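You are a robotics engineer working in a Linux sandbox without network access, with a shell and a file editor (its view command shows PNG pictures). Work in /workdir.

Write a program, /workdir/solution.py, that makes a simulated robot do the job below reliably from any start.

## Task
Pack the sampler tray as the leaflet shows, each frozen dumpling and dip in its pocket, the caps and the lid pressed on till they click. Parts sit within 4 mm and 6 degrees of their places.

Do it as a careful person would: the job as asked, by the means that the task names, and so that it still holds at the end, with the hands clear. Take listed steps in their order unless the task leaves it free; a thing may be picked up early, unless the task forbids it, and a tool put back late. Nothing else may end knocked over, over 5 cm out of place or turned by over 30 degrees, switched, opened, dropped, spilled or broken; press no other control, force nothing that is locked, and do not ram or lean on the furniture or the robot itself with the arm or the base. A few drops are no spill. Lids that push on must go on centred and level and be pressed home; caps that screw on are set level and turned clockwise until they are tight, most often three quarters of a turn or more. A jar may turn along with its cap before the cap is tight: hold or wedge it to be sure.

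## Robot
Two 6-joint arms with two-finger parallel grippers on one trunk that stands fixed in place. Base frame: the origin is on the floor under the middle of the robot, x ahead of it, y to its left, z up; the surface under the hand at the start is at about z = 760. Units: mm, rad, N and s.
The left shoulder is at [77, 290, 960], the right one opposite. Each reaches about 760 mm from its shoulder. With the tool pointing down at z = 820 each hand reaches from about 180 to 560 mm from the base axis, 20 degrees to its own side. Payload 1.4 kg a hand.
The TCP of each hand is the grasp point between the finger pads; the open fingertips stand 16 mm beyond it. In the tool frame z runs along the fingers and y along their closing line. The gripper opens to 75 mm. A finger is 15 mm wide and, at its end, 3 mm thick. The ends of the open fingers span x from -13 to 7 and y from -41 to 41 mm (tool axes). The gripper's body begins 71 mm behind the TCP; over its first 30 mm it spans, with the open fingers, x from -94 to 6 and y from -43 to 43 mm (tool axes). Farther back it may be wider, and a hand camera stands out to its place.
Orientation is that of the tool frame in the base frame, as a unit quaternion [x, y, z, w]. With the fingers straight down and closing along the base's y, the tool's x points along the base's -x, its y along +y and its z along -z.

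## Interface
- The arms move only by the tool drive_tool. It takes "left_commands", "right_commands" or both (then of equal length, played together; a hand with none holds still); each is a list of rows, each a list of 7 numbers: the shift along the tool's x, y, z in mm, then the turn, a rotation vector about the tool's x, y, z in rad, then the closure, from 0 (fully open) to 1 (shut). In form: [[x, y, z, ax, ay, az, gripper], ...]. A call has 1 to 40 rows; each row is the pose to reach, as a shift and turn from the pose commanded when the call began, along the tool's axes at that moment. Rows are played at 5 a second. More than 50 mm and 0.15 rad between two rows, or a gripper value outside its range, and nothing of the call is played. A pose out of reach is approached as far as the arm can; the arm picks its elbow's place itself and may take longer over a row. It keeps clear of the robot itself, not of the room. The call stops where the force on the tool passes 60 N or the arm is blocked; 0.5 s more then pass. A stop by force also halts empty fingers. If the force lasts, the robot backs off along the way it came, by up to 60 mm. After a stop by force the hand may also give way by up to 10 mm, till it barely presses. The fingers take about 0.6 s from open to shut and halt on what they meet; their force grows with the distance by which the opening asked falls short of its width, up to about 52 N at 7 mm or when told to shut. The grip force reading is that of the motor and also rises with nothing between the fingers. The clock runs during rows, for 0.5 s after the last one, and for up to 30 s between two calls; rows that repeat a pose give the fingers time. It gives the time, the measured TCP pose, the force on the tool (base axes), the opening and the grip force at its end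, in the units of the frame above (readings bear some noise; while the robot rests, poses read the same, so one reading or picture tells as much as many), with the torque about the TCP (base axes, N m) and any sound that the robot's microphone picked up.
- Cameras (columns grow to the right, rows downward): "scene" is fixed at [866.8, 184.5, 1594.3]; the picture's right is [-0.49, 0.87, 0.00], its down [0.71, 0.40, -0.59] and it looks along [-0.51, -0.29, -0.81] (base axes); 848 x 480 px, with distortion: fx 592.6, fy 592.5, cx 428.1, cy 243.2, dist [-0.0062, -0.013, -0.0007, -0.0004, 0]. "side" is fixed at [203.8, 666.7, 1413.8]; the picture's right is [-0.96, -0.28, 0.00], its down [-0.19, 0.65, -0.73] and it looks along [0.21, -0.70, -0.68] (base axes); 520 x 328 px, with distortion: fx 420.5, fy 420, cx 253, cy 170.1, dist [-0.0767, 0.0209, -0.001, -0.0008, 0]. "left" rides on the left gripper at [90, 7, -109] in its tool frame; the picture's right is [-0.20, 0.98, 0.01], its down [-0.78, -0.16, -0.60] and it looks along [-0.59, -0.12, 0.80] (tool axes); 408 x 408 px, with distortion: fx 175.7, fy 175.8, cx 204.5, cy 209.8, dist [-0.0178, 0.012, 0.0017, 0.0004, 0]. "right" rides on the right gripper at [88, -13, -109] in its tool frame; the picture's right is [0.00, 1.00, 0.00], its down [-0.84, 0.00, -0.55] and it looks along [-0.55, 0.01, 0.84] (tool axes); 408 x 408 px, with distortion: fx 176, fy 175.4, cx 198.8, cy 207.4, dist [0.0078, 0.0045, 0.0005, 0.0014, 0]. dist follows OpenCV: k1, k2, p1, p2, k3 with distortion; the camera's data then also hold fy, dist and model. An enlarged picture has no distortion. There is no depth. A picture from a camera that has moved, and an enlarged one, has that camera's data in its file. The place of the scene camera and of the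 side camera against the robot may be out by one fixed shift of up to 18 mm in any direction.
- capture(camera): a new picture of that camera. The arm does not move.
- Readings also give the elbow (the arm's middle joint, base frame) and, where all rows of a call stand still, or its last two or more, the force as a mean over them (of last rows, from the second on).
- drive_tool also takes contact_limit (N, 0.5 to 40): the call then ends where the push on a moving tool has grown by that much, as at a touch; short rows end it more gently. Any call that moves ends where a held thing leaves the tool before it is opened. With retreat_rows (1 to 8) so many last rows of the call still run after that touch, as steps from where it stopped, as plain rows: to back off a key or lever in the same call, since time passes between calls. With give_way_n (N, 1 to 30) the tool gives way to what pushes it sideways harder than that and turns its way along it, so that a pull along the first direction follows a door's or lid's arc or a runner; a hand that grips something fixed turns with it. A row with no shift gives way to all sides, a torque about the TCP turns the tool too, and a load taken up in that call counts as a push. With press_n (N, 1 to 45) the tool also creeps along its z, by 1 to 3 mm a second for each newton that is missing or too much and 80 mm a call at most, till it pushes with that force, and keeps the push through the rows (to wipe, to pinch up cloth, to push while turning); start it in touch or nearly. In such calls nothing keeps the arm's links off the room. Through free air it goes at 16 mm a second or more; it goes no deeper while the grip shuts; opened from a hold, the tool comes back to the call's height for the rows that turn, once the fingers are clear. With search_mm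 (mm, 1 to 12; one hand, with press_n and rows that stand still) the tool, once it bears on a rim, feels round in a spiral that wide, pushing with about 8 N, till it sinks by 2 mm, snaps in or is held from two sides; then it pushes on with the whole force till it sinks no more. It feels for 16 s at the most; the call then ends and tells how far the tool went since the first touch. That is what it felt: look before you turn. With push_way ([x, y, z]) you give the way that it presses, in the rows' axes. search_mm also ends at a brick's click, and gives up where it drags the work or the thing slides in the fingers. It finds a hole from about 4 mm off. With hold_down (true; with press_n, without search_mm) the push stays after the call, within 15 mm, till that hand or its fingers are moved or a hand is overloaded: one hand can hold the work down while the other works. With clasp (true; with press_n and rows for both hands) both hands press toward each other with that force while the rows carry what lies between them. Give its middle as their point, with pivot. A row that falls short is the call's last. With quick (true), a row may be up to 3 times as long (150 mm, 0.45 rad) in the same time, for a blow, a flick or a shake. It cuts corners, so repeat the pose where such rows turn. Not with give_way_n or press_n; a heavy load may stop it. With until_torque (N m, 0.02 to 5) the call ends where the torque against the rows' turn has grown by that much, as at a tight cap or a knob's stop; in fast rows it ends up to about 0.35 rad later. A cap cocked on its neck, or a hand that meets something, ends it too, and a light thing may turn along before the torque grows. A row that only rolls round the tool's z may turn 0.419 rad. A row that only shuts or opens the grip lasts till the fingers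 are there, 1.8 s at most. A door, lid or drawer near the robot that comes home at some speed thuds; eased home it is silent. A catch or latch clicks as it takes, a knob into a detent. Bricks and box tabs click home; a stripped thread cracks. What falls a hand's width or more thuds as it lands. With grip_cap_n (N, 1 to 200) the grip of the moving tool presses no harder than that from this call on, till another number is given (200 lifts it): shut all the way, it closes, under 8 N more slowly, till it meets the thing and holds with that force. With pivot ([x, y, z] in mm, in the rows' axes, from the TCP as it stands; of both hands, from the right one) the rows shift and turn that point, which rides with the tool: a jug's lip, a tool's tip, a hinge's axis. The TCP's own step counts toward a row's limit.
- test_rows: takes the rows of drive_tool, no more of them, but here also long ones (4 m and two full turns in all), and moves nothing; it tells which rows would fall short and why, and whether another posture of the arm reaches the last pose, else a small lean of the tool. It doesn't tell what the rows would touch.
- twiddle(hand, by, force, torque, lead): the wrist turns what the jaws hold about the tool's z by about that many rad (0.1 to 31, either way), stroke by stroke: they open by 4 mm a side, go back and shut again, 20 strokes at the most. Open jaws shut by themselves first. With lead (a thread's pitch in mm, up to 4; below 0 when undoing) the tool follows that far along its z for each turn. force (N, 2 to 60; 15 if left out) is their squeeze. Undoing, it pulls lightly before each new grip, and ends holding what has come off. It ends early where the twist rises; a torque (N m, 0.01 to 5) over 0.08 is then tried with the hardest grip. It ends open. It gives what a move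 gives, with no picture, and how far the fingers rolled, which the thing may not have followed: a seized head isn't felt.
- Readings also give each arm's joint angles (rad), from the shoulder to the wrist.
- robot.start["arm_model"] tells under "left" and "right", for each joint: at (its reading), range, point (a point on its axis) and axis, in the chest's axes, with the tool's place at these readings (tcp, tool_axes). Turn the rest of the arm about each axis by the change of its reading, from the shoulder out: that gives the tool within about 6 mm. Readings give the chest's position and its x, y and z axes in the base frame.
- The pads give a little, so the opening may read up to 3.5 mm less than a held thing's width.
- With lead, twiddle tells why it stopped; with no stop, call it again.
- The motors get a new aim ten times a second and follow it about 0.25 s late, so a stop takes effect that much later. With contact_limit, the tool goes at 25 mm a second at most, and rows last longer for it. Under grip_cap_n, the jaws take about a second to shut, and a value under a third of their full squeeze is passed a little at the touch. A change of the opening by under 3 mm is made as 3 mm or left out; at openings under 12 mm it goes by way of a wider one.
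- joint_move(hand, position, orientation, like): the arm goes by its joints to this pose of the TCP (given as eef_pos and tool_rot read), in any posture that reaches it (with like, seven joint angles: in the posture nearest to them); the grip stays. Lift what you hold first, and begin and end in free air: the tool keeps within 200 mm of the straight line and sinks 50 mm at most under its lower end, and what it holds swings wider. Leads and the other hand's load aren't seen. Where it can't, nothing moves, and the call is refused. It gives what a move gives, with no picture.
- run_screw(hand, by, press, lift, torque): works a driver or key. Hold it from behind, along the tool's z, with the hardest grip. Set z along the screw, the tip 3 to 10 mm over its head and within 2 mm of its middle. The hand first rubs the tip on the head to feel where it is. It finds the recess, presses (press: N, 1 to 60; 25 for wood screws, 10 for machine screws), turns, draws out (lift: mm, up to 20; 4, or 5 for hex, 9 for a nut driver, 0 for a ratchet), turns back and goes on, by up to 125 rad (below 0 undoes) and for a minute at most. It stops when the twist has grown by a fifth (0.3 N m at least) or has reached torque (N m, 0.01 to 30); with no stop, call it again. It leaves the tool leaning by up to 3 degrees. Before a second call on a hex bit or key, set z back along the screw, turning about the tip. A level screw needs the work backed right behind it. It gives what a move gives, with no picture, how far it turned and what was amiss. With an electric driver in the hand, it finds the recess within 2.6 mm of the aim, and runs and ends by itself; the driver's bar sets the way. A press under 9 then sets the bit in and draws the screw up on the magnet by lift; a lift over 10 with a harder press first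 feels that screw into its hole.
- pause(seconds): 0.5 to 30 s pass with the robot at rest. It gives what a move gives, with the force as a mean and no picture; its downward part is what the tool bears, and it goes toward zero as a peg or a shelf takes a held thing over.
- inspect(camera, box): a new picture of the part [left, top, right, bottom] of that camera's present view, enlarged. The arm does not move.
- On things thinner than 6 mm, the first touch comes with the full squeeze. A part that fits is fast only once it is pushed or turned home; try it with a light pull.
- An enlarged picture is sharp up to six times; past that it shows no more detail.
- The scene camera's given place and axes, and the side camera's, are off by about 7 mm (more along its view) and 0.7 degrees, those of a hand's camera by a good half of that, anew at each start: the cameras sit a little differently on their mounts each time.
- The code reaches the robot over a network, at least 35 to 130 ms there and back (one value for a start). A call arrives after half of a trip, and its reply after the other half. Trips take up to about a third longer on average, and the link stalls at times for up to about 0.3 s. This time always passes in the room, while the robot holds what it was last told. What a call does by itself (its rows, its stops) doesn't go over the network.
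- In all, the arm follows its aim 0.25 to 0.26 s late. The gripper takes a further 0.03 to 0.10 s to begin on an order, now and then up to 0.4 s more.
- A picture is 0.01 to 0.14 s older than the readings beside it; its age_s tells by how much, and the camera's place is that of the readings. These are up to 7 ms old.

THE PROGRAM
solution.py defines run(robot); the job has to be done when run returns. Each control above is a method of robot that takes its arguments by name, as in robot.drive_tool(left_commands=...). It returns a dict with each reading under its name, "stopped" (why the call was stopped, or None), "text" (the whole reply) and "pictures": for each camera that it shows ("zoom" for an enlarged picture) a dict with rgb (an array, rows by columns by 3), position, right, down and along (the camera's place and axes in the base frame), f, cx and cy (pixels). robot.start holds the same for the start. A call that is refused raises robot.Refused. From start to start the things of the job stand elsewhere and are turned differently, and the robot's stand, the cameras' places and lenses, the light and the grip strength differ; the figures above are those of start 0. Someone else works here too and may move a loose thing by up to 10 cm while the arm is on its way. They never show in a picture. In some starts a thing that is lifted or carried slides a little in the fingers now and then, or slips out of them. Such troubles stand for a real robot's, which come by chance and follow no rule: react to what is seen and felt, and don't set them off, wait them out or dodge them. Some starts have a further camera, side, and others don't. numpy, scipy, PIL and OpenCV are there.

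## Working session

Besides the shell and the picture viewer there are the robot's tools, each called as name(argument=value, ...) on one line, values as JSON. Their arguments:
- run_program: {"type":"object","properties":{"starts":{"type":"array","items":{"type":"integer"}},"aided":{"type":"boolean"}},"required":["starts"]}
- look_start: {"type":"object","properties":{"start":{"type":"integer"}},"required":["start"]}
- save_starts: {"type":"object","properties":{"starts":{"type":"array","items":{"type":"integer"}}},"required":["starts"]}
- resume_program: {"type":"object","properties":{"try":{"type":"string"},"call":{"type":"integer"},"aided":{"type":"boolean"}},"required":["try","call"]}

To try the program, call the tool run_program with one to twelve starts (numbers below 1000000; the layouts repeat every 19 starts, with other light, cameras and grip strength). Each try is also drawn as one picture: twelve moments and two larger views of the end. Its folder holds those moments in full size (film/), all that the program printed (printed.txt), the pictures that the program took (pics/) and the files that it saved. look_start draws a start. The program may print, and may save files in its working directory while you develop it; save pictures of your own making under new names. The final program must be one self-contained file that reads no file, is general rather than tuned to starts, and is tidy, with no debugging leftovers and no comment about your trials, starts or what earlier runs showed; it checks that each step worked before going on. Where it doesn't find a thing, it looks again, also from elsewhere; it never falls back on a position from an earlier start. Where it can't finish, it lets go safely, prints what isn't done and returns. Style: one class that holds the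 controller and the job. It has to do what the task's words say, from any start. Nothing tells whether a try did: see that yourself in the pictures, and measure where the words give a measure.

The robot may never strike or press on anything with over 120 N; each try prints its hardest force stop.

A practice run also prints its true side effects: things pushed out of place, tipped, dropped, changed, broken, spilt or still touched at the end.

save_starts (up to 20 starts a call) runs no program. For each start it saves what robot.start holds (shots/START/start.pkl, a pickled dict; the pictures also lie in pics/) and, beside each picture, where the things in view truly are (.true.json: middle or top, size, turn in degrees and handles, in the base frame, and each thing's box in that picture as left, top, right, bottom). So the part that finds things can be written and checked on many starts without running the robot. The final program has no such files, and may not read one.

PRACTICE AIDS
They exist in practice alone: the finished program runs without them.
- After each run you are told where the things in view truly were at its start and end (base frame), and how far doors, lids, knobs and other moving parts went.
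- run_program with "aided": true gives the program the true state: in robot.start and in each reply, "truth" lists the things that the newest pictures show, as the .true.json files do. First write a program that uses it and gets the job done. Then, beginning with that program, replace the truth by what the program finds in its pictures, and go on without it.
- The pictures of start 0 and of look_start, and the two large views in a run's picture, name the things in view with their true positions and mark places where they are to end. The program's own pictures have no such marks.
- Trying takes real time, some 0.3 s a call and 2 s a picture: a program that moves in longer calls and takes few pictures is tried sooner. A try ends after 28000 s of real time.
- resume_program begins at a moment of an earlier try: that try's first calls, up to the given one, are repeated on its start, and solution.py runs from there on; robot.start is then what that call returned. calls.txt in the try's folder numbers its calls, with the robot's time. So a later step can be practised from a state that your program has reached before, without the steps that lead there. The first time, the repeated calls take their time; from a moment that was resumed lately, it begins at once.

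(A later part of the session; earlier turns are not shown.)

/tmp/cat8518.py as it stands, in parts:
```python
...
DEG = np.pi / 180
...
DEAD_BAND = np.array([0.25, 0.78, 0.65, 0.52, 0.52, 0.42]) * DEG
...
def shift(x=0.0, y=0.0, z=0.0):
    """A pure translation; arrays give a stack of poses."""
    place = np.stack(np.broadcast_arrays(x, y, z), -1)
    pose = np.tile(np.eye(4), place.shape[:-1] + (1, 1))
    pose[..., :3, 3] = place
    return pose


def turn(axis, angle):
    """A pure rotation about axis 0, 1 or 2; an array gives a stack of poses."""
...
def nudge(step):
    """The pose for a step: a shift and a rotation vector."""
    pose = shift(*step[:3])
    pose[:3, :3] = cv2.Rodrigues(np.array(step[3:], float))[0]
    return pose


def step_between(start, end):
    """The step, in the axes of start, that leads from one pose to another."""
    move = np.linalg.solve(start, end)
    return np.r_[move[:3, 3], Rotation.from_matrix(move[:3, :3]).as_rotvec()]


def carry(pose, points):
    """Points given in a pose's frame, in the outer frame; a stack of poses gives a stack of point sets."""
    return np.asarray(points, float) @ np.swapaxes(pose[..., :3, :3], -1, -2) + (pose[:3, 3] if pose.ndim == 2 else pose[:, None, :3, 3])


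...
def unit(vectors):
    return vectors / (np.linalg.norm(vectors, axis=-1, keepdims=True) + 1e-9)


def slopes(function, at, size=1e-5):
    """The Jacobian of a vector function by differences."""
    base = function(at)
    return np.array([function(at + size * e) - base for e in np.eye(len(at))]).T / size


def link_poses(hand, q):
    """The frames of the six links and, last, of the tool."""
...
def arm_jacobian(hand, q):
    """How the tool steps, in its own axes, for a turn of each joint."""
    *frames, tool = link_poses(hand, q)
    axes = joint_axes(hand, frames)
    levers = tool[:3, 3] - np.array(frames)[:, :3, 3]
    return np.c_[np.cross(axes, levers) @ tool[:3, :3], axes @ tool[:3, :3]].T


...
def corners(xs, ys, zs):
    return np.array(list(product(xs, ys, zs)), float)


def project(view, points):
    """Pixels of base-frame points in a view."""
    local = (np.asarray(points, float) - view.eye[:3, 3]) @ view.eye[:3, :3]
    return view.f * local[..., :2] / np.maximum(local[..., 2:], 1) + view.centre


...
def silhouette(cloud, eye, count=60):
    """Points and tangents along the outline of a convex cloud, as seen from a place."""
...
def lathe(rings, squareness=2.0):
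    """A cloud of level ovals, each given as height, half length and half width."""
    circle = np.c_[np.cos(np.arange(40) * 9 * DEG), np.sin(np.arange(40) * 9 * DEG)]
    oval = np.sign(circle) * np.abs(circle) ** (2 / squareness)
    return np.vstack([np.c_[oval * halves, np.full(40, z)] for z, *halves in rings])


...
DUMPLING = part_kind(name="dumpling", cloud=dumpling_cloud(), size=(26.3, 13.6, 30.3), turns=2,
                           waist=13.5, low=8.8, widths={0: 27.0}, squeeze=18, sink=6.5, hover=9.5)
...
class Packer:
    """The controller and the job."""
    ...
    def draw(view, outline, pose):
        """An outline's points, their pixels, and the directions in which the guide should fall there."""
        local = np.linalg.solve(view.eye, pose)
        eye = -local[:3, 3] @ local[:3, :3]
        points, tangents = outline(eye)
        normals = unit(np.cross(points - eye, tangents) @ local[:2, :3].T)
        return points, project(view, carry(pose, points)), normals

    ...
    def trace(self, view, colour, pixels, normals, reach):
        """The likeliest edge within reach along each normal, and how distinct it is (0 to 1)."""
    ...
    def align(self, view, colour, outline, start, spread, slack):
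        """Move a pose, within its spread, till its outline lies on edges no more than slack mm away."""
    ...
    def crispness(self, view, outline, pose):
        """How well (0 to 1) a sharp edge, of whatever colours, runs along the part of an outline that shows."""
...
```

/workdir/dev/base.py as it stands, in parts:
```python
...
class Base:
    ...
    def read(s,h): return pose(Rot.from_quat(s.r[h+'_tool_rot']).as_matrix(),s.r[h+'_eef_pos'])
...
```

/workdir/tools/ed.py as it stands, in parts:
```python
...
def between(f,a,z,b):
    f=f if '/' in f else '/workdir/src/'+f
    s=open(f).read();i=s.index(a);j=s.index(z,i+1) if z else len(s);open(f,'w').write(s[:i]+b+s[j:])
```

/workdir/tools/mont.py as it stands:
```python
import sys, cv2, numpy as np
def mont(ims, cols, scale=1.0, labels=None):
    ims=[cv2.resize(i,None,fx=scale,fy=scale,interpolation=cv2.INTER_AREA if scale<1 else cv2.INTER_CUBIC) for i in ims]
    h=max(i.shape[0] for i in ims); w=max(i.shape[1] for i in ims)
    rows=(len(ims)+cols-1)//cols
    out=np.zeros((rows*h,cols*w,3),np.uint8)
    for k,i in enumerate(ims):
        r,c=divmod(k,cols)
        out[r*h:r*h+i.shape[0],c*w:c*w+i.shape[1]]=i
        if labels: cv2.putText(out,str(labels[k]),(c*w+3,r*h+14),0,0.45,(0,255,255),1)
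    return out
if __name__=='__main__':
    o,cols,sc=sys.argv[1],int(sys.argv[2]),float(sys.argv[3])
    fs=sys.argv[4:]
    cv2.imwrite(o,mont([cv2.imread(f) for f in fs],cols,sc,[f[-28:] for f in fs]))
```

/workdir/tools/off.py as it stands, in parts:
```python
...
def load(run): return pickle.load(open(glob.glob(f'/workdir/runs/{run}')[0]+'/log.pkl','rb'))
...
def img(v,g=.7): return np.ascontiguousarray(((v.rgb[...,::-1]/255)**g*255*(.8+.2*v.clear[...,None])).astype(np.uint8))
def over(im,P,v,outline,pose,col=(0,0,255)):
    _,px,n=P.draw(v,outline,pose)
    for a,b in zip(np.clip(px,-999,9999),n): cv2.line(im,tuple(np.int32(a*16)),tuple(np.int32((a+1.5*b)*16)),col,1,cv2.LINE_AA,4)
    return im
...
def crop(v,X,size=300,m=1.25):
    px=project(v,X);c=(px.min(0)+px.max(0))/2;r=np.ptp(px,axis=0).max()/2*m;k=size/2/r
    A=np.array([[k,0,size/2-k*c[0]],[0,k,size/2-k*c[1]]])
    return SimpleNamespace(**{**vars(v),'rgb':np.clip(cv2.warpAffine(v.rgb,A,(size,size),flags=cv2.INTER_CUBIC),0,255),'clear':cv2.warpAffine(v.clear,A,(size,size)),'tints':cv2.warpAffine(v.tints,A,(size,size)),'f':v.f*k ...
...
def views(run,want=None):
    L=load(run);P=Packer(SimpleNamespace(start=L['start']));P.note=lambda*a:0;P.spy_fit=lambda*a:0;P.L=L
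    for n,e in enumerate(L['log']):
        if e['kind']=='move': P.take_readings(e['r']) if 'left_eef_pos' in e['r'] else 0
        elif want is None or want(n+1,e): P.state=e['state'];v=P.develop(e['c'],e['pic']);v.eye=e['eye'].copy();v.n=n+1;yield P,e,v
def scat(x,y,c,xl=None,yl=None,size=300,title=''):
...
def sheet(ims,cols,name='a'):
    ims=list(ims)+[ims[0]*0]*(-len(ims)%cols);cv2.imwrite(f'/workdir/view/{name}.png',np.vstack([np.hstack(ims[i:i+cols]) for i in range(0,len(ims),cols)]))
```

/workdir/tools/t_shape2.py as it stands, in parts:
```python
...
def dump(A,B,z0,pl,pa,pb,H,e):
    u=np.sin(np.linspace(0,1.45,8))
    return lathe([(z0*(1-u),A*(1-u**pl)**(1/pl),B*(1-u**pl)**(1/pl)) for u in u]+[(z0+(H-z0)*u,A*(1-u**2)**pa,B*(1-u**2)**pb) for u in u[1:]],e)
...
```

View /workdir/view/a.png

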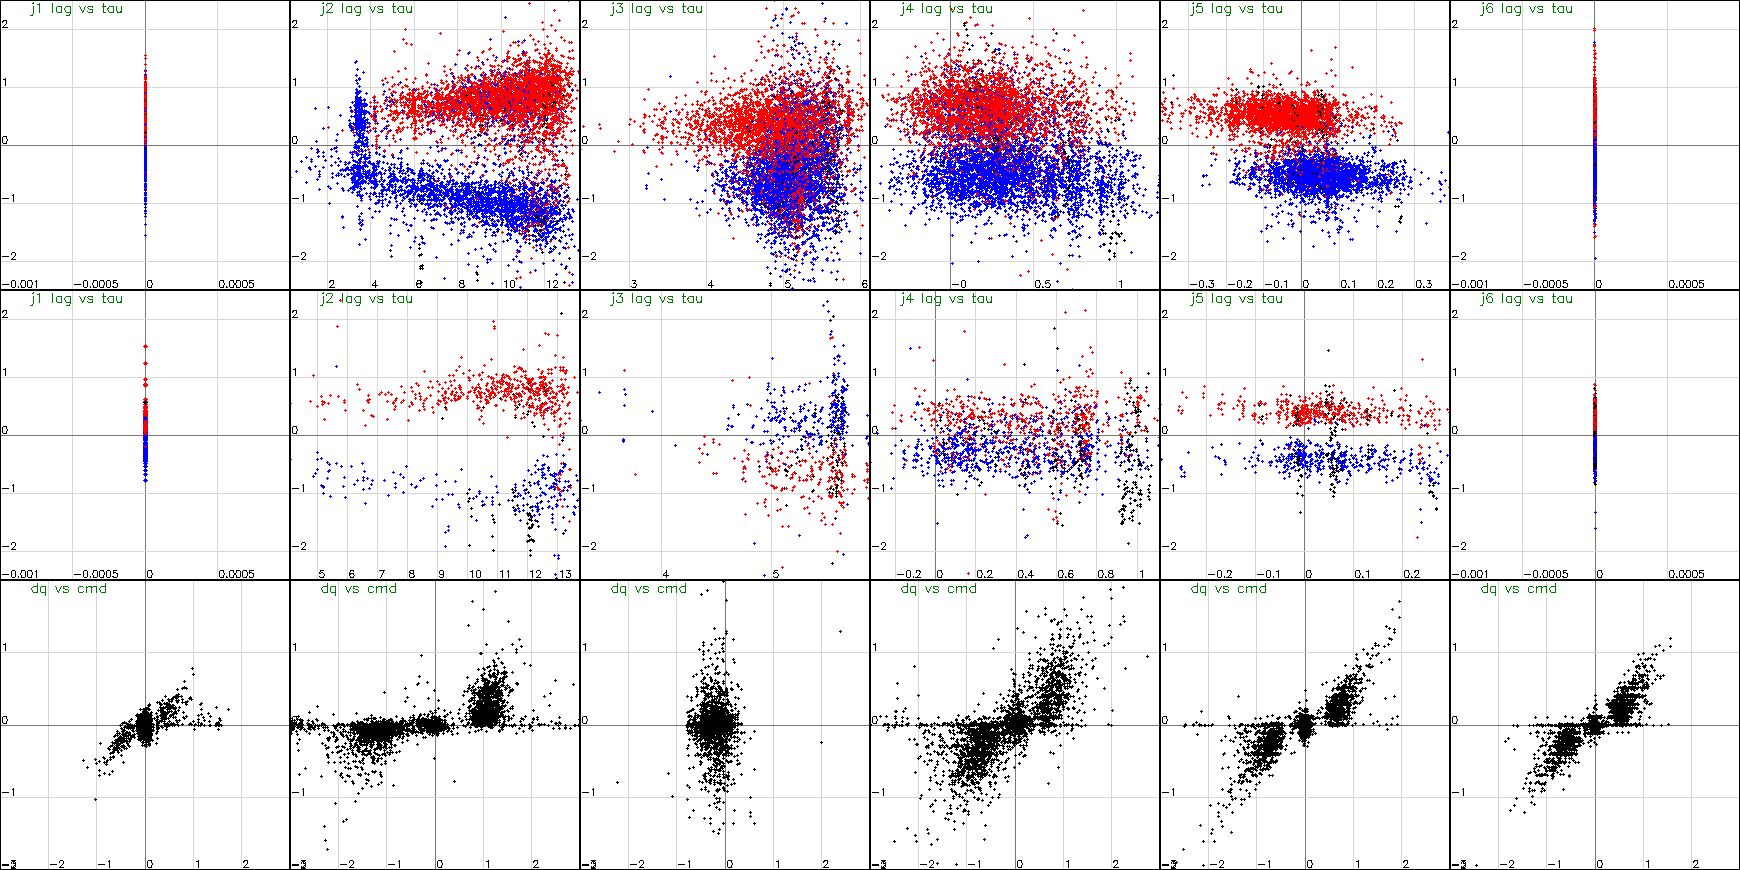

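```bash
cd /workdir/tools && cat > t_lag3.py <<'E'
from off import *
D=[d for d in pickle.load(open('/tmp/lag.pkl','rb')) if not d['bad'] and np.isfinite(d['A']).all()]
for d in D:
    q=d['q0'].copy();last=np.zeros(6)
    for a in d['A'][1:]:
        n=np.clip(q,a-DEAD_BAND,a+DEAD_BAND);m=n-q;last=np.where(m*last>0,last+m,np.where(m!=0,m,last));q=n
    d['way']=np.where((np.abs(last)>1.5*DEG)&(np.abs(d['A'][-1]-q)>.95*DEAD_BAND),np.sign(last),0);d['lag']=(d['A'][-1]-d['q'])/DEG
R=[];I=[]
for run,h in sorted({(d['run'],d['h']) for d in D}):
    E=[d for d in D if d['run']==run and d['h']==h and d['load']!='lid']
    if len(E)<250: continue
    W=np.array([d['way'] for d in E]);G=np.array([d['lag'] for d in E]);T=np.array([d['tau'] for d in E]);r=np.full(W.shape,np.nan);C=[]
    for j in range(6):
        m=W[:,j]!=0;X=np.c_[np.ones(m.sum()),W[m,j]] if j!=1 else np.c_[T[m,1]/10,W[m,1]*(.3+.07*T[m,1])];c=np.linalg.lstsq(X,G[m,j],rcond=None)[0];r[m,j]=G[m,j]-X@c;C.append(c)
    if run[2]=='9': print(run,h[0],'bias',np.array(C)[:,0],'band',np.array(C)[:,1],'sd',np.nanstd(r,0))
    ok=np.isfinite(r[:,:5]).all(1);P=np.array([link_poses(h,d['q'])[-1][:3,:3]@(arm_jacobian(h,d['q'])@np.nan_to_num(x*DEG))[:3] for d,x,o in zip(E,r,ok) if o]);t=np.array([d['t'] for d in E])[ok]
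    R.append((r[ok],P,t,np.array([d['q'][2] for d in E])[ok]))
    if len(I)<18: I+=[scat(t,P[:,k],(0,0,0),None,(-6,6),290,run[:3]+run[9:]+'xyz'[k]) for k in range(3)]
r=np.vstack([x[0] for x in R]);P=np.vstack([x[1] for x in R]);q3=np.hstack([x[3] for x in R]);print(len(r));print(np.corrcoef(r[:,:5].T));print(P.std(0))
for a,b in((0,.85),(.85,1.05),(1.05,1.4),(1.4,3)): m=(q3>a)&(q3<b);print(a,m.sum(),r[m,:5].std(0),P[m].std(0))
dt=np.hstack([np.diff(x[2]) for x in R]);pp=np.vstack([x[1][1:]*x[1][:-1] for x in R])
for a,b in((0,2.5),(2.5,4),(4,7),(7,15),(15,99)): m=(dt>a)&(dt<b);print('dt',a,m.sum(),pp[m].mean(0)/P.var(0))
sheet(I,6)
E
python t_lag3.py
```

```text
019_start24 l bias [-0.   -0.1  -0.04 -0.17 -0.02 -0.05] band [0.2  0.95 0.45 0.67 0.5  0.37] sd [0.2  0.51 0.58 0.56 0.19 0.22]
019_start43 l bias [ 0.02  0.21 -0.09 -0.5  -0.34  0.01] band [0.24 1.26 0.49 1.09 0.9  0.35] sd [0.23 1.12 0.63 0.98 0.7  0.25]
425
[[ 1.    0.01 -0.1   0.09  0.25]
 [ 0.01  1.   -0.67  0.25 -0.2 ]
 [-0.1  -0.67  1.   -0.57 -0.02]
 [ 0.09  0.25 -0.57  1.    0.17]
 [ 0.25 -0.2  -0.02  0.17  1.  ]]
[1.68 1.3  1.69]
0 36 [0.16 0.39 0.76 0.5  0.24] [1.25 1.23 2.5 ]
0.85 46 [0.11 0.27 0.55 0.37 0.16] [1.35 1.06 1.26]
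1.05 76 [0.13 0.39 0.47 0.35 0.2 ] [1.36 1.06 1.93]
1.4 267 [0.22 0.3  0.38 0.45 0.24] [1.78 1.38 1.5 ]
dt 0 37 [0.2  0.23 0.45]
dt 2.5 103 [-0.12 -0.01  0.05]
dt 4 71 [0.22 0.17 0.05]
dt 7 76 [-0.17  0.02 -0.1 ]
dt 15 96 [0.42 0.3  0.22]
```

```bash
cd /workdir/tools && cat > t_lag4.py <<'E'
from off import *
A=[d for d in pickle.load(open('/tmp/lag.pkl','rb')) if np.isfinite(d['A']).all()]
for d in A:
    T=[link_poses(d['h'],a)[-1] for a in d['A'][[0,-1]]];d['st']=np.linalg.norm(step_between(*T)[:3]);d['dq']=(d['q']-d['q0'])/DEG;d['cmd']=(d['A'][-1]-d['q0'])/DEG
print('still calls')
for a,b in((0,.85),(.85,1.05),(1.05,1.4),(1.4,3)):
    E=[d for d in A if d['st']<1e-3 and a<d['q'][2]<b and not d['bad']];print(a,len(E),np.sqrt(np.mean([d['dq']**2 for d in E],0)))
    E=[d for d in A if d['st']<1e-3 and a<d['q'][2]<b and d['bad']];print('   touching',len(E),np.sqrt(np.mean([d['dq']**2 for d in E],0)))
print('settle: uncommanded j1, j3 by step size')
for lo,hi in((0,1),(1,2),(2,4),(4,8),(8,14),(14,50)):
    E=[d for d in A if d['sett'] and lo<d['st']<hi and not d['bad']]
    print(lo,len(E),'j1',np.sqrt(np.mean([d['dq'][0]**2 for d in E if abs(d['cmd'][0])<.12])).round(2),'j3',[(len(x),np.sqrt(np.mean(np.square(x))).round(2).item()) for x in([d['dq'][2] for d in E if a<d['q'][2]<b] for a,b in((0,.85),(.85,1.05),(1.05,1.4),(1.4,3)))])
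E
python t_lag4.py
```

```text
still calls
0 16 [0.07 0.36 1.04 0.74 0.15 0.2 ]
   touching 82 [0.06 0.15 0.35 0.35 0.11 0.08]
0.85 24 [0.07 0.26 0.61 0.56 0.22 0.19]
   touching 157 [0.05 0.1  0.23 0.27 0.1  0.09]
1.05 35 [0.08 0.2  0.32 0.33 0.16 0.13]
   touching 211 [0.06 0.15 0.16 0.31 0.11 0.11]
1.4 58 [0.09 0.18 0.29 0.35 0.16 0.18]
   touching 397 [0.07 0.15 0.17 0.29 0.15 0.14]
settle: uncommanded j1, j3 by step size
0 184 j1 0.05 j3 [(10, 0.25), (28, 0.22), (48, 0.06), (98, 0.07)]
1 431 j1 0.07 j3 [(50, 0.37), (95, 0.24), (130, 0.14), (156, 0.08)]
2 883 j1 0.07 j3 [(122, 0.84), (195, 0.3), (292, 0.15), (274, 0.13)]
4 678 j1 0.07 j3 [(125, 1.45), (143, 0.62), (161, 0.13), (249, 1.08)]
8 511 j1 0.07 j3 [(114, 2.66), (89, 0.31), (126, 0.33), (182, 0.29)]
14 322 j1 0.08 j3 [(89, 2.5), (114, 1.15), (72, 4.27), (47, 0.11)]
```

```bash
cd /workdir/runs && for r in 01[4-9]_start*; do n=$(grep -c " lost " $r/notes.txt); [ $n -gt 0 ] && echo $r $(awk '/ gripped /{g++} / lost /{printf "lost@grip%d ",g} END{print "of",g}' $r/notes.txt); done; cd ../tools; cat > t_port.py <<'E'
from off import *
out=[]
for run in '018_start24 018_start4 018_start16'.split():
    for P,e,v in views(run,lambda n,e:e['tag'] and e['tag'][0]=='port'):
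        _,i,k,t,p=e['tag'];v.rgb=np.float16(v.rgb);v.tints=np.float16(v.tints);v.clear=np.uint8(v.clear)
        out.append(dict(run=run,i=i,k=k,t=t,p=p,state=P.state,v=vars(v)))
pickle.dump(out,open('/tmp/port.pkl','wb'))
for d in out:
    if d['k']==0: print(d['run'],d['i'],d['t']['name'][7:13],d['t']['tilt'],d['t']['yaw'],d['t']['size'],(d['p']-(0,0,d['state'][2]-11.5)).round())
E
python t_port.py
```

```text
017_start11 lost@grip1 lost@grip3 of 3
017_start48 lost@grip1 lost@grip2 of 2
017_start9 lost@grip5 of 5
019_start11 lost@grip7 of 7
019_start26 lost@grip2 of 5
019_start40 lost@grip2 lost@grip5 of 5
019_start48 lost@grip10 of 10
018_start24 0 green  90 135.0 [50.0, 26.0, 29.0] [538. 130.  18.]
018_start24 1 green  0 112.0 [50.0, 26.0, 29.0] [421. 203.  15.]
018_start24 2 green  0 -22.0 [50.0, 26.0, 29.0] [286. 215.  19.]
018_start24 3 purple 90 143.0 [50.0, 26.0, 29.0] [513. 224.  13.]
018_start24 4 white  0 69.0 [50.0, 26.0, 29.0] [339. 256.  19.]
018_start24 5 white  0 -137.0 [50.0, 26.0, 29.0] [331. 288.  19.]
018_start24 6 purple 0 -43.0 [50.0, 26.0, 29.0] [268. 292.  19.]
018_start24 7 white  128 -24.0 [50.0, 26.0, 29.0] [343. 419.  15.]
018_start24 8 purple 0 -172.0 [50.0, 26.0, 29.0] [318. 463.  19.]
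018_start4 0 white  111 -18.0 [51.0, 26.0, 29.0] [ 374. -118.   19.]
018_start4 1 white  90 -70.0 [51.0, 26.0, 29.0] [404. -98.  17.]
018_start4 2 white  0 178.0 [51.0, 26.0, 29.0] [367. -76.  26.]
018_start4 3 purple 89 102.0 [51.0, 26.0, 29.0] [440. -69.  17.]
018_start4 4 purple 70 -63.0 [51.0, 26.0, 29.0] [398. -61.  28.]
018_start4 5 green  87 -174.0 [51.0, 26.0, 29.0] [386. -24.  13.]
018_start4 6 green  0 -44.0 [51.0, 26.0, 29.0] [408.   9.  18.]
018_start4 7 purple 0 -57.0 [51.0, 26.0, 29.0] [433.  18.  18.]
018_start4 8 green  0 -138.0 [51.0, 26.0, 29.0] [358.  90.  18.]
018_start16 0 green  9 -147.0 [51.0, 26.0, 29.0] [ 443. -122.   24.]
018_start16 1 white  131 6.0 [51.0, 26.0, 29.0] [354. -57.  19.]
018_start16 2 green  116 -36.0 [51.0, 26.0, 29.0] [399. -54.  18.]
018_start16 3 white  97 7.0 [51.0, 26.0, 29.0] [360. -12.  14.]
018_start16 4 purple 128 166.0 [51.0, 26.0, 29.0] [377.  39.  14.]
018_start16 5 white  0 -99.0 [51.0, 26.0, 29.0] [444.  54.  18.]
018_start16 6 purple 128 81.0 [51.0, 26.0, 29.0] [401.  71.  14.]
018_start16 7 green  0 -73.0 [51.0, 26.0, 29.0] [475. 127.  18.]
018_start16 8 purple 0 -86.0 [51.0, 26.0, 29.0] [474. 205.  18.]
```

```bash
cd /workdir/tools && cat >> off.py <<'E'
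def ports():
    G={}
    for d in pickle.load(open('/tmp/port.pkl','rb')):
        v=SimpleNamespace(**{**d['v'],**{k:np.float32(d['v'][k]) for k in('rgb','tints','clear')}});g=G.setdefault((d['run'][9:],d['i']),SimpleNamespace(name=d['run'][9:]+'.%d'%d['i'],t=d['t'],p=d['p'],state=d['state'],V=[],colour=d['t']['name'].split()[1]));g.V.append(v)
    return list(G.values())
def bare(state):
    P=Packer.__new__(Packer);P.state=state;P.random=np.random.default_rng(0);P.things=[];P.slots=[];P.note=P.spy_fit=lambda*a:0;return P
E
cat > t_port2.py <<'E'
from off import *
I=[]
for g in ports():
    if g.name in sys.argv[1:]:
        for v in g.V:
            im=img(crop(v,g.p+corners(*[(-27,27)]*2,(-15,15)),200,1.1),.8);cv2.putText(im,'%s %d'%(g.name,g.t['tilt']),(2,12),0,.45,(0,255,255));I.append(im)
sheet(I,8)
E
python t_port2.py 24.0 24.3 24.7 24.4 16.4 4.1
```

```text
(no output)
```

View /workdir/view/a.png

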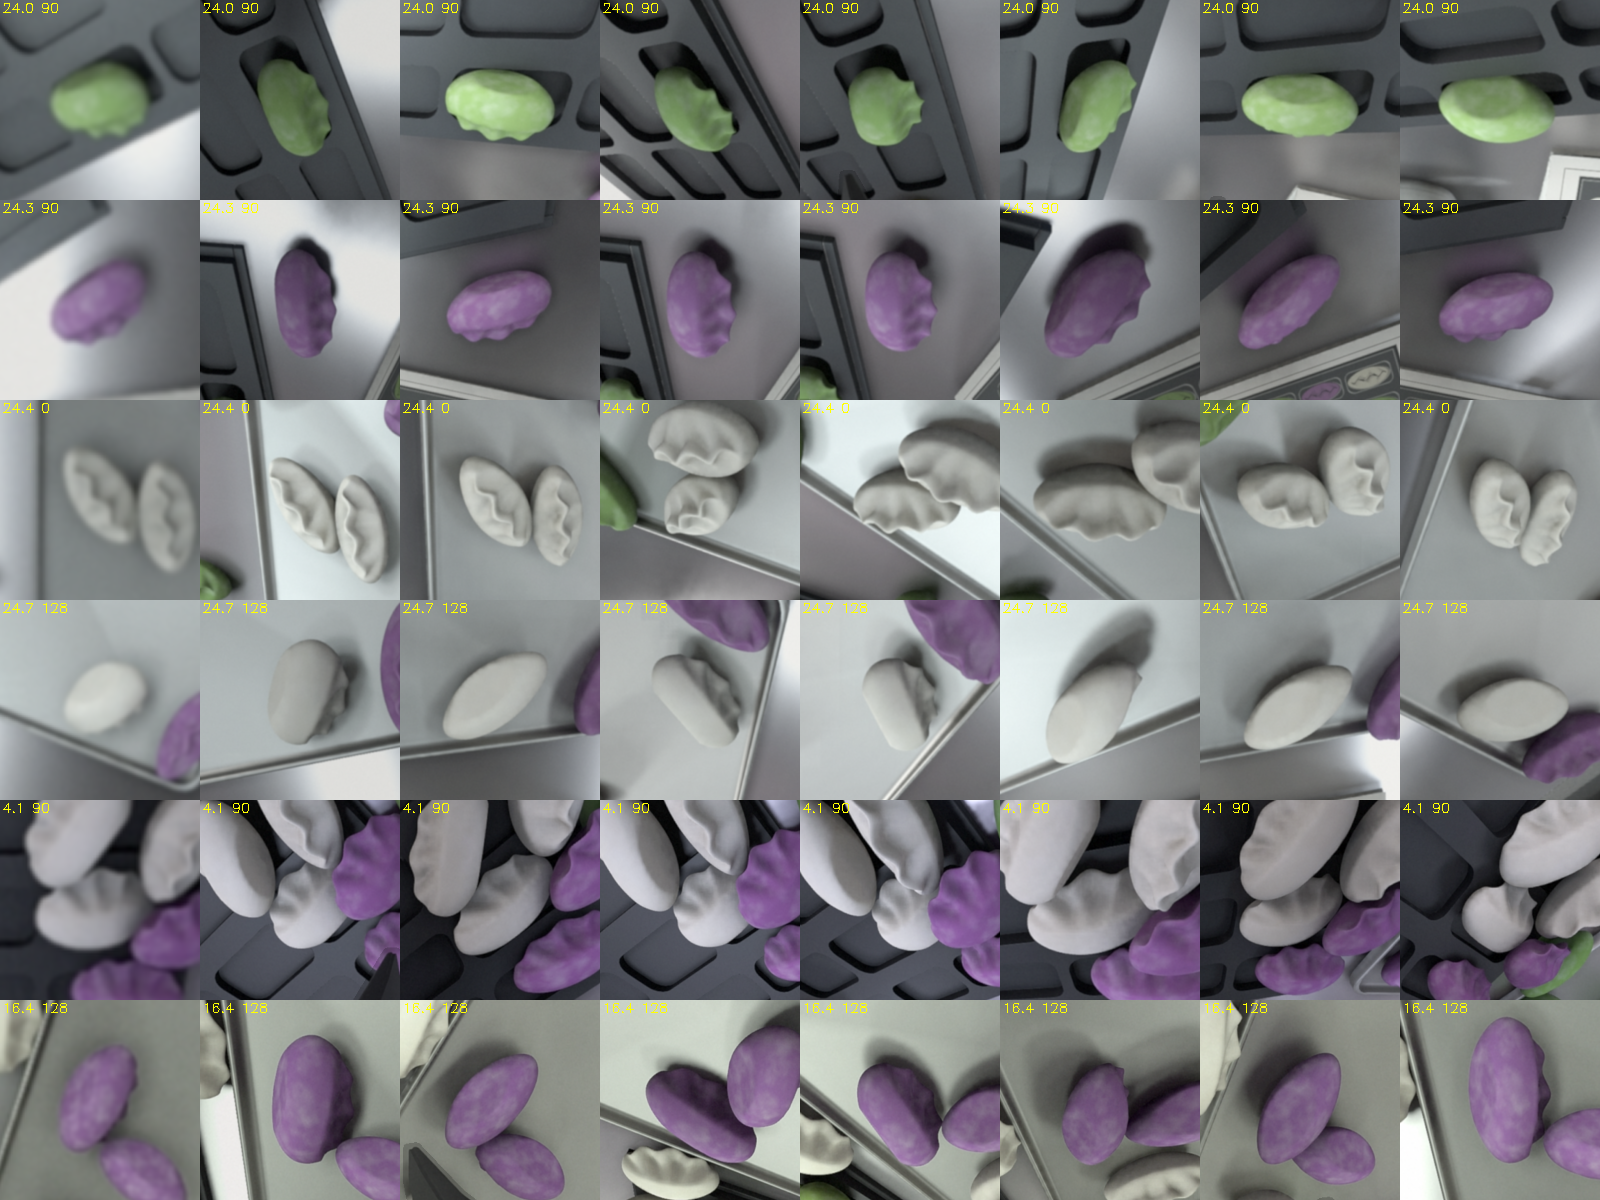

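```bash
cd /workdir/tools && cat > t_port3.py <<'E'
from off import *
I=[];OUT=[]
for g in ports():
    P=bare(g.state);cl=(DUMPLING.cloud-(0,0,15.05))*P.scale;ol=lambda eye:silhouette(cl,eye);R=[]
    for sg in((1,-1) if g.t['tilt']>20 else (1,)):
        p0=shift(*g.p)@turn(2,g.t['yaw']*DEG)@turn(0,sg*g.t['tilt']*DEG*(g.t['tilt']>20));F=[]
        for v in g.V[1:]:
            fs=[P.align(v,g.colour,ol,shift(*s)@p0,np.diag([3,3,3,.5*DEG,2*DEG,2*DEG])**2,3) for s in((0,0,0),(3,0,0),(-3,0,0),(0,3,0),(0,-3,0))]
            for f in fs: f.c=f.support
            f=max(fs,key=lambda f:f.c);f.c=P.crispness(v,ol,f.pose);F.append(f)
        R.append((np.mean([f.c for f in F]),sg,F))
    s,sg,F=max(R,key=lambda r:r[0]);print(g.name,g.colour,g.t['tilt'],sg,[round(float(r[0]),2) for r in R],np.array([f.c for f in F]))
    OUT.append((g.name,sg,[f.pose for f in F],[f.c for f in F]))
    if g.name in sys.argv[1:]:
        for v,f in zip(g.V[1:],F):
            c=crop(v,g.p+corners(*[(-27,27)]*2,(-15,15)),230,.85);im=over(img(c,.8),P,c,ol,f.pose);cv2.putText(im,'%s %d'%(g.name,sg*g.t['tilt']),(2,12),0,.45,(0,255,255));I.append(im)
sheet(I,7);pickle.dump(OUT,open('/tmp/port3.pkl','wb'))
E
python t_port3.py 24.0 24.3 24.7 16.6 24.2
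```

```text
24.0 green 90 1 [0.66, 0.56] [0.72 0.54 0.47 0.51 0.75 0.86 0.76]
24.1 green 0 1 [0.75] [0.81 0.89 0.68 0.77 0.61 0.62 0.88]
24.2 green 0 1 [0.65] [0.66 0.78 0.52 0.58 0.71 0.55 0.76]
24.3 purple 90 1 [0.65, 0.5] [0.71 0.6  0.72 0.7  0.56 0.7  0.56]
24.4 white 0 1 [0.61] [0.43 0.84 0.68 0.49 0.43 0.71 0.7 ]
24.5 white 0 1 [0.63] [0.65 0.79 0.66 0.61 0.65 0.57 0.5 ]
24.6 purple 0 1 [0.78] [0.89 0.78 0.69 0.81 0.91 0.61 0.76]
24.7 white 128 -1 [0.47, 0.7] [0.5  0.87 0.7  0.68 0.61 0.79 0.76]
24.8 purple 0 1 [0.7] [0.72 0.8  0.91 0.65 0.74 0.64 0.42]
4.0 white 111 1 [0.78, 0.61] [0.73 0.85 0.87 0.87 0.82 0.57 0.78]
4.1 white 90 1 [0.56, 0.37] [0.5  0.7  0.49 0.44 0.54 0.54 0.72]
4.2 white 0 1 [0.85] [0.84 0.96 0.92 0.68 0.98 0.83 0.73]
4.3 purple 89 -1 [0.49, 0.57] [0.55 0.67 0.57 0.46 0.41 0.68 0.68]
4.4 purple 70 1 [0.51, 0.48] [0.5  0.46 0.55 0.53 0.6  0.41 0.5 ]
4.5 green 87 1 [0.59, 0.43] [0.76 0.4  0.66 0.65 0.64 0.45 0.54]
4.6 green 0 1 [0.66] [0.69 0.69 0.52 0.67 0.64 0.61 0.81]
4.7 purple 0 1 [0.64] [0.76 0.76 0.64 0.61 0.51 0.47 0.7 ]
4.8 green 0 1 [0.77] [0.77 0.87 0.74 0.61 0.79 0.82 0.78]
16.0 green 9 1 [0.71] [0.82 0.95 0.92 0.52 0.33 0.86 0.56]
16.1 white 131 1 [0.79, 0.42] [0.91 0.72 0.91 0.92 0.63 0.62 0.81]
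16.2 green 116 1 [0.56, 0.21] [0.61 0.86 0.63 0.58 0.09 0.43 0.73]
16.3 white 97 -1 [0.49, 0.71] [0.71 0.5  0.82 0.62 0.77 0.78 0.76]
16.4 purple 128 1 [0.7, 0.43] [0.61 0.84 0.69 0.67 0.68 0.78 0.66]
16.5 white 0 1 [0.65] [0.67 0.82 0.68 0.47 0.54 0.73 0.62]
16.6 purple 128 1 [0.69, 0.47] [0.64 0.78 0.59 0.7  0.74 0.74 0.62]
16.7 green 0 1 [0.74] [0.9  0.82 0.8  0.83 0.54 0.63 0.63]
16.8 purple 0 1 [0.72] [0.88 0.71 0.79 0.8  0.51 0.62 0.72]
```

View /workdir/view/a.png

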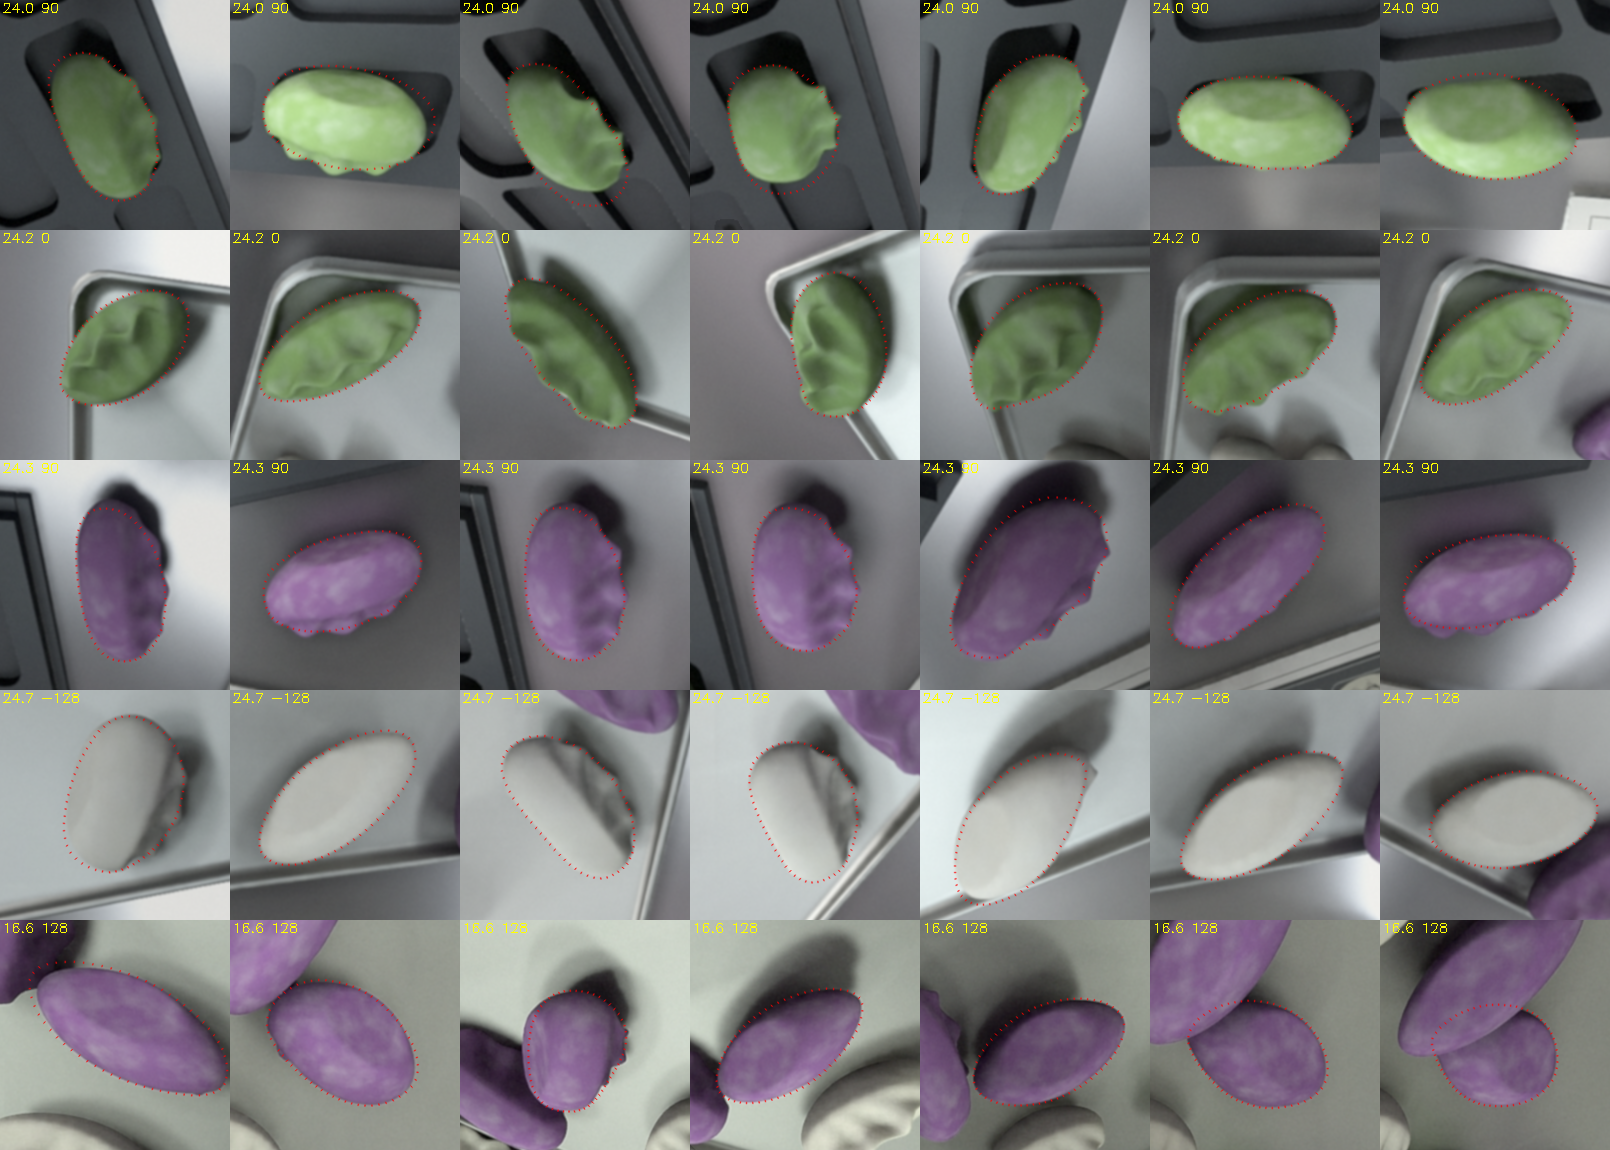

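```bash
cd /workdir/tools && cat > t_port4.py <<'E'
from off import *
Z=np.array([0,1.5,4,7,10,13,16,19,22,25,28,30.])
def prof(z):
    u=np.abs(z-13.5)/np.where(z<13.5,13.5,16.9);lo=np.maximum((1-u**3)**(1/3),.55)
    return np.where(z<13.5,26.15*lo,26.15*(1-u*u)**.5),np.where(z<13.5,14*lo,14*(1-u*u)**1.7+.5)
p0=np.r_[(*prof(Z),[1.85])];p=p0.copy();n=len(Z)
def cloud(p): return lathe(np.c_[Z,p[:n],p[n:2*n]],p[-1])-(0,0,15.05)
F={o[0]:o for o in pickle.load(open('/tmp/port3.pkl','rb'))};D=[]
for g in ports():
    if g.name in'4.1 4.3 4.4 16.2 16.0 4.5'.split(): continue
    for v,pose,c in zip(g.V[1:],*F[g.name][2:]):
        if c>.55: D.append(SimpleNamespace(v=v,pose=pose,P=bare(g.state),g=g,p0=shift(*g.p)@turn(2,g.t['yaw']*DEG)@turn(0,F[g.name][1]*g.t['tilt']*DEG)))
def dist(d,C,ed,pose):
    X=project(d.v,carry(pose,C*d.P.scale));H=X[cv2.convexHull(np.float32(X),returnPoints=False).ravel()]
    t=unit(np.roll(H,-1,0)-H);nn=np.c_[t[:,1],-t[:,0]];nn*=np.sign(((H-H.mean(0))*nn).sum(1))[:,None]
    return ((ed[:,None]-H)*nn).sum(2).max(1)*np.linalg.norm((d.v.eye-pose)[:3,3])/d.v.f
sp=np.diag([2,2,2,1*DEG,2*DEG,2*DEG])**2
for it in range(7):
    C=cloud(p);CS=[cloud(p+.02*e) for e in np.eye(len(p))];A=np.diag(np.r_[[.3]*2*n,30]);b=A@(p-p0);E=[];K=[]
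    for d in D:
        cl=C*d.P.scale;ol=lambda eye:silhouette(cl,eye);d.pose=d.P.align(d.v,d.g.colour,ol,d.pose@nudge(.5*step_between(d.pose,d.p0)*(it==0)),sp,2).pose
        _,px,nn=d.P.draw(d.v,ol,d.pose);z=d.v.f/np.linalg.norm((d.v.eye-d.pose)[:3,3]);ed,w=d.P.trace(d.v,d.g.colour,px,nn,1.8*z);ed=ed[w>.5];K.append(d.P.crispness(d.v,ol,d.pose))
        if len(ed)<25: continue
        r=dist(d,C,ed,d.pose);J=np.array([dist(d,c,ed,d.pose)-r for c in CS]).T/.02;Q=slopes(lambda s:dist(d,C,ed,d.pose@nudge(s)),np.zeros(6),1e-3);w=1/(1+(r/.4)**2)
        s=step_between(d.p0,d.pose);H=Q.T*w@Q+np.linalg.inv(sp);k=J.T*w@Q@np.linalg.inv(H);A+=J.T*w@J-k@(Q.T*w@J);b+=J.T*w@r-k@(Q.T*w@r+np.linalg.solve(sp,s));E.append(np.median(np.abs(r)))
    O=np.array([(d.pose-d.p0)[:3,3] for d in D]);print(it,len(E),np.mean(E).round(3),np.mean(K).round(3),O.mean(0),O.std(0));p=p-np.linalg.solve(A+np.eye(len(p))*2,b);print(p[:n],p[n:])
pickle.dump((Z,p),open('/tmp/shape.pkl','wb'));print(p0[:n],p0[n:])
E
timeout 550 python t_port4.py
```

```text
0 129 0.208 0.741 [-0.58  0.52 -1.12] [1.49 1.35 1.89]
[14.97 17.46 22.41 24.91 26.04 26.24 25.84 24.66 22.29 18.87 13.72  4.89] [ 8.44  9.38 12.51 13.45 13.75 13.78 13.66 11.7   8.78  5.49  1.83  0.51  1.83]
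1 129 0.146 0.754 [-0.82  0.56 -0.42] [1.47 1.2  1.75]
[15.48 17.46 22.31 24.85 26.09 26.31 25.81 24.61 22.1  18.78 14.11  4.37] [ 9.04  9.37 12.66 13.4  13.68 13.7  13.55 11.5   8.54  5.56  1.67  0.63  1.83]
2 129 0.126 0.759 [-0.89  0.6  -0.16] [1.48 1.14 1.64]
[15.84 17.46 22.35 24.87 26.14 26.34 25.78 24.58 21.92 18.71 14.5   3.89] [ 9.46  9.37 12.73 13.39 13.66 13.68 13.51 11.35  8.43  5.4   1.67  0.73  1.83]
3 129 0.119 0.763 [-0.88  0.61 -0.09] [1.49 1.14 1.57]
[16.04 17.46 22.4  24.9  26.17 26.34 25.77 24.55 21.77 18.61 14.86  3.48] [ 9.66  9.37 12.78 13.39 13.65 13.67 13.49 11.22  8.36  5.34  1.52  0.77  1.83]
4 129 0.114 0.764 [-0.87  0.59 -0.06] [1.5  1.14 1.56]
[16.16 17.46 22.44 24.92 26.19 26.33 25.75 24.54 21.63 18.48 15.05  3.18] [ 9.82  9.37 12.79 13.39 13.65 13.67 13.47 11.13  8.3   5.27  1.4   0.76  1.83]
5 129 0.111 0.765 [-0.85  0.58 -0.07] [1.51 1.16 1.55]
[16.23 17.46 22.46 24.94 26.19 26.33 25.74 24.52 21.52 18.4  15.14  2.95] [ 9.93  9.36 12.8  13.39 13.64 13.66 13.46 11.06  8.28  5.15  1.34  0.78  1.83]
6 129 0.109 0.766 [-0.85  0.58 -0.06] [1.53 1.18 1.56]
[16.28 17.46 22.47 24.95 26.2  26.33 25.72 24.52 21.43 18.35 15.18  2.8 ] [10.    9.36 12.8  13.38 13.63 13.66 13.45 11.01  8.26  5.08  1.31  0.78  1.84]
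[14.38 17.46 22.67 25.14 26.   26.15 25.86 24.73 22.6  19.16 13.43  5.66] [ 7.7   9.35 12.14 13.46 13.92 14.   13.98 12.07  9.03  5.36  1.95  0.58  1.85]
```

```bash
cd /workdir && cp -r src /tmp/src_v6 && python - <<'E'
import json,glob,pickle
n=0;bad=[]
for f in glob.glob('/workdir/shots/*/pics/*scene*.true.json'):
    d=json.load(open(f));T=d if isinstance(d,list) else next(v for v in d.values() if isinstance(v,list))
    n+=1;bad+=[(f.split('/')[3],t['name'],t['tilt']) for t in T if t.get('tilt',0)>3 and any(k in t['name'] for k in('dumpling','dip','cap','lid'))]
print(n,bad)
E
cd tools && python - <<'E'
from ed import *
between('b_shapes.py','def dumpling_cloud','def on_leaflet','') if 'def dumpling_cloud' in open('/workdir/src/b_shapes.py').read() else between('a_head.py','def dumpling_cloud','def on_leaflet','')
E
grep -n "^def \|^[A-Z_]* = " ../src/b_shapes.py
```

```text
20 []
1:def tray_edges():
24:def hand_blocks(gap):
35:def hand_points(gap):
42:def silhouette(cloud, eye, count=60):
56:def lathe(rings, squareness=2.0):
63:def on_leaflet(spots):
68:def line_outline(lines):
79:def leaflet_outline(figures):
83:def part_kind(size, **traits):
89:TRAY_EDGES = tray_edges()
92:FINGER = np.array([(6, 51.8, -28), (6, 45.05, -11.85), (5.7, 40.2, 16), (4.85, 37.8, 16), (-7.3, 37.8, 15.8), (-29.9, 37.8, -15)])
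93:FINGERS = [FINGER, FINGER[::-1] * (1, -1, 1)]
96:ROBOT_BODY = [(shift(), (165, 450, 855))] + [(shift(60, 300 * side), (64, 60, 1000)) for side in SIDE.values()]
102:DUMPLING = part_kind(name="dumpling", cloud=dumpling_cloud(), size=(26.3, 13.6, 30.3), turns=2,
104:POT = part_kind(name="pot", cloud=lathe([(0, 14), (1.4, 16.9), (20, 16.9), (26, 15.45), (27.2, 14.3)]),
106:CAP = part_kind(name="cap", cloud=lathe([(0, 18.75), (5.8, 18.88), (9.35, 18.82), (10.15, 18.15)]), size=(18.7, 18.7, 10.3),
108:LID = part_kind(name="lid", cloud=(corners((-26.8, 26.8), (-5.5, 5.5), (43, 60.4))[:, None]
```

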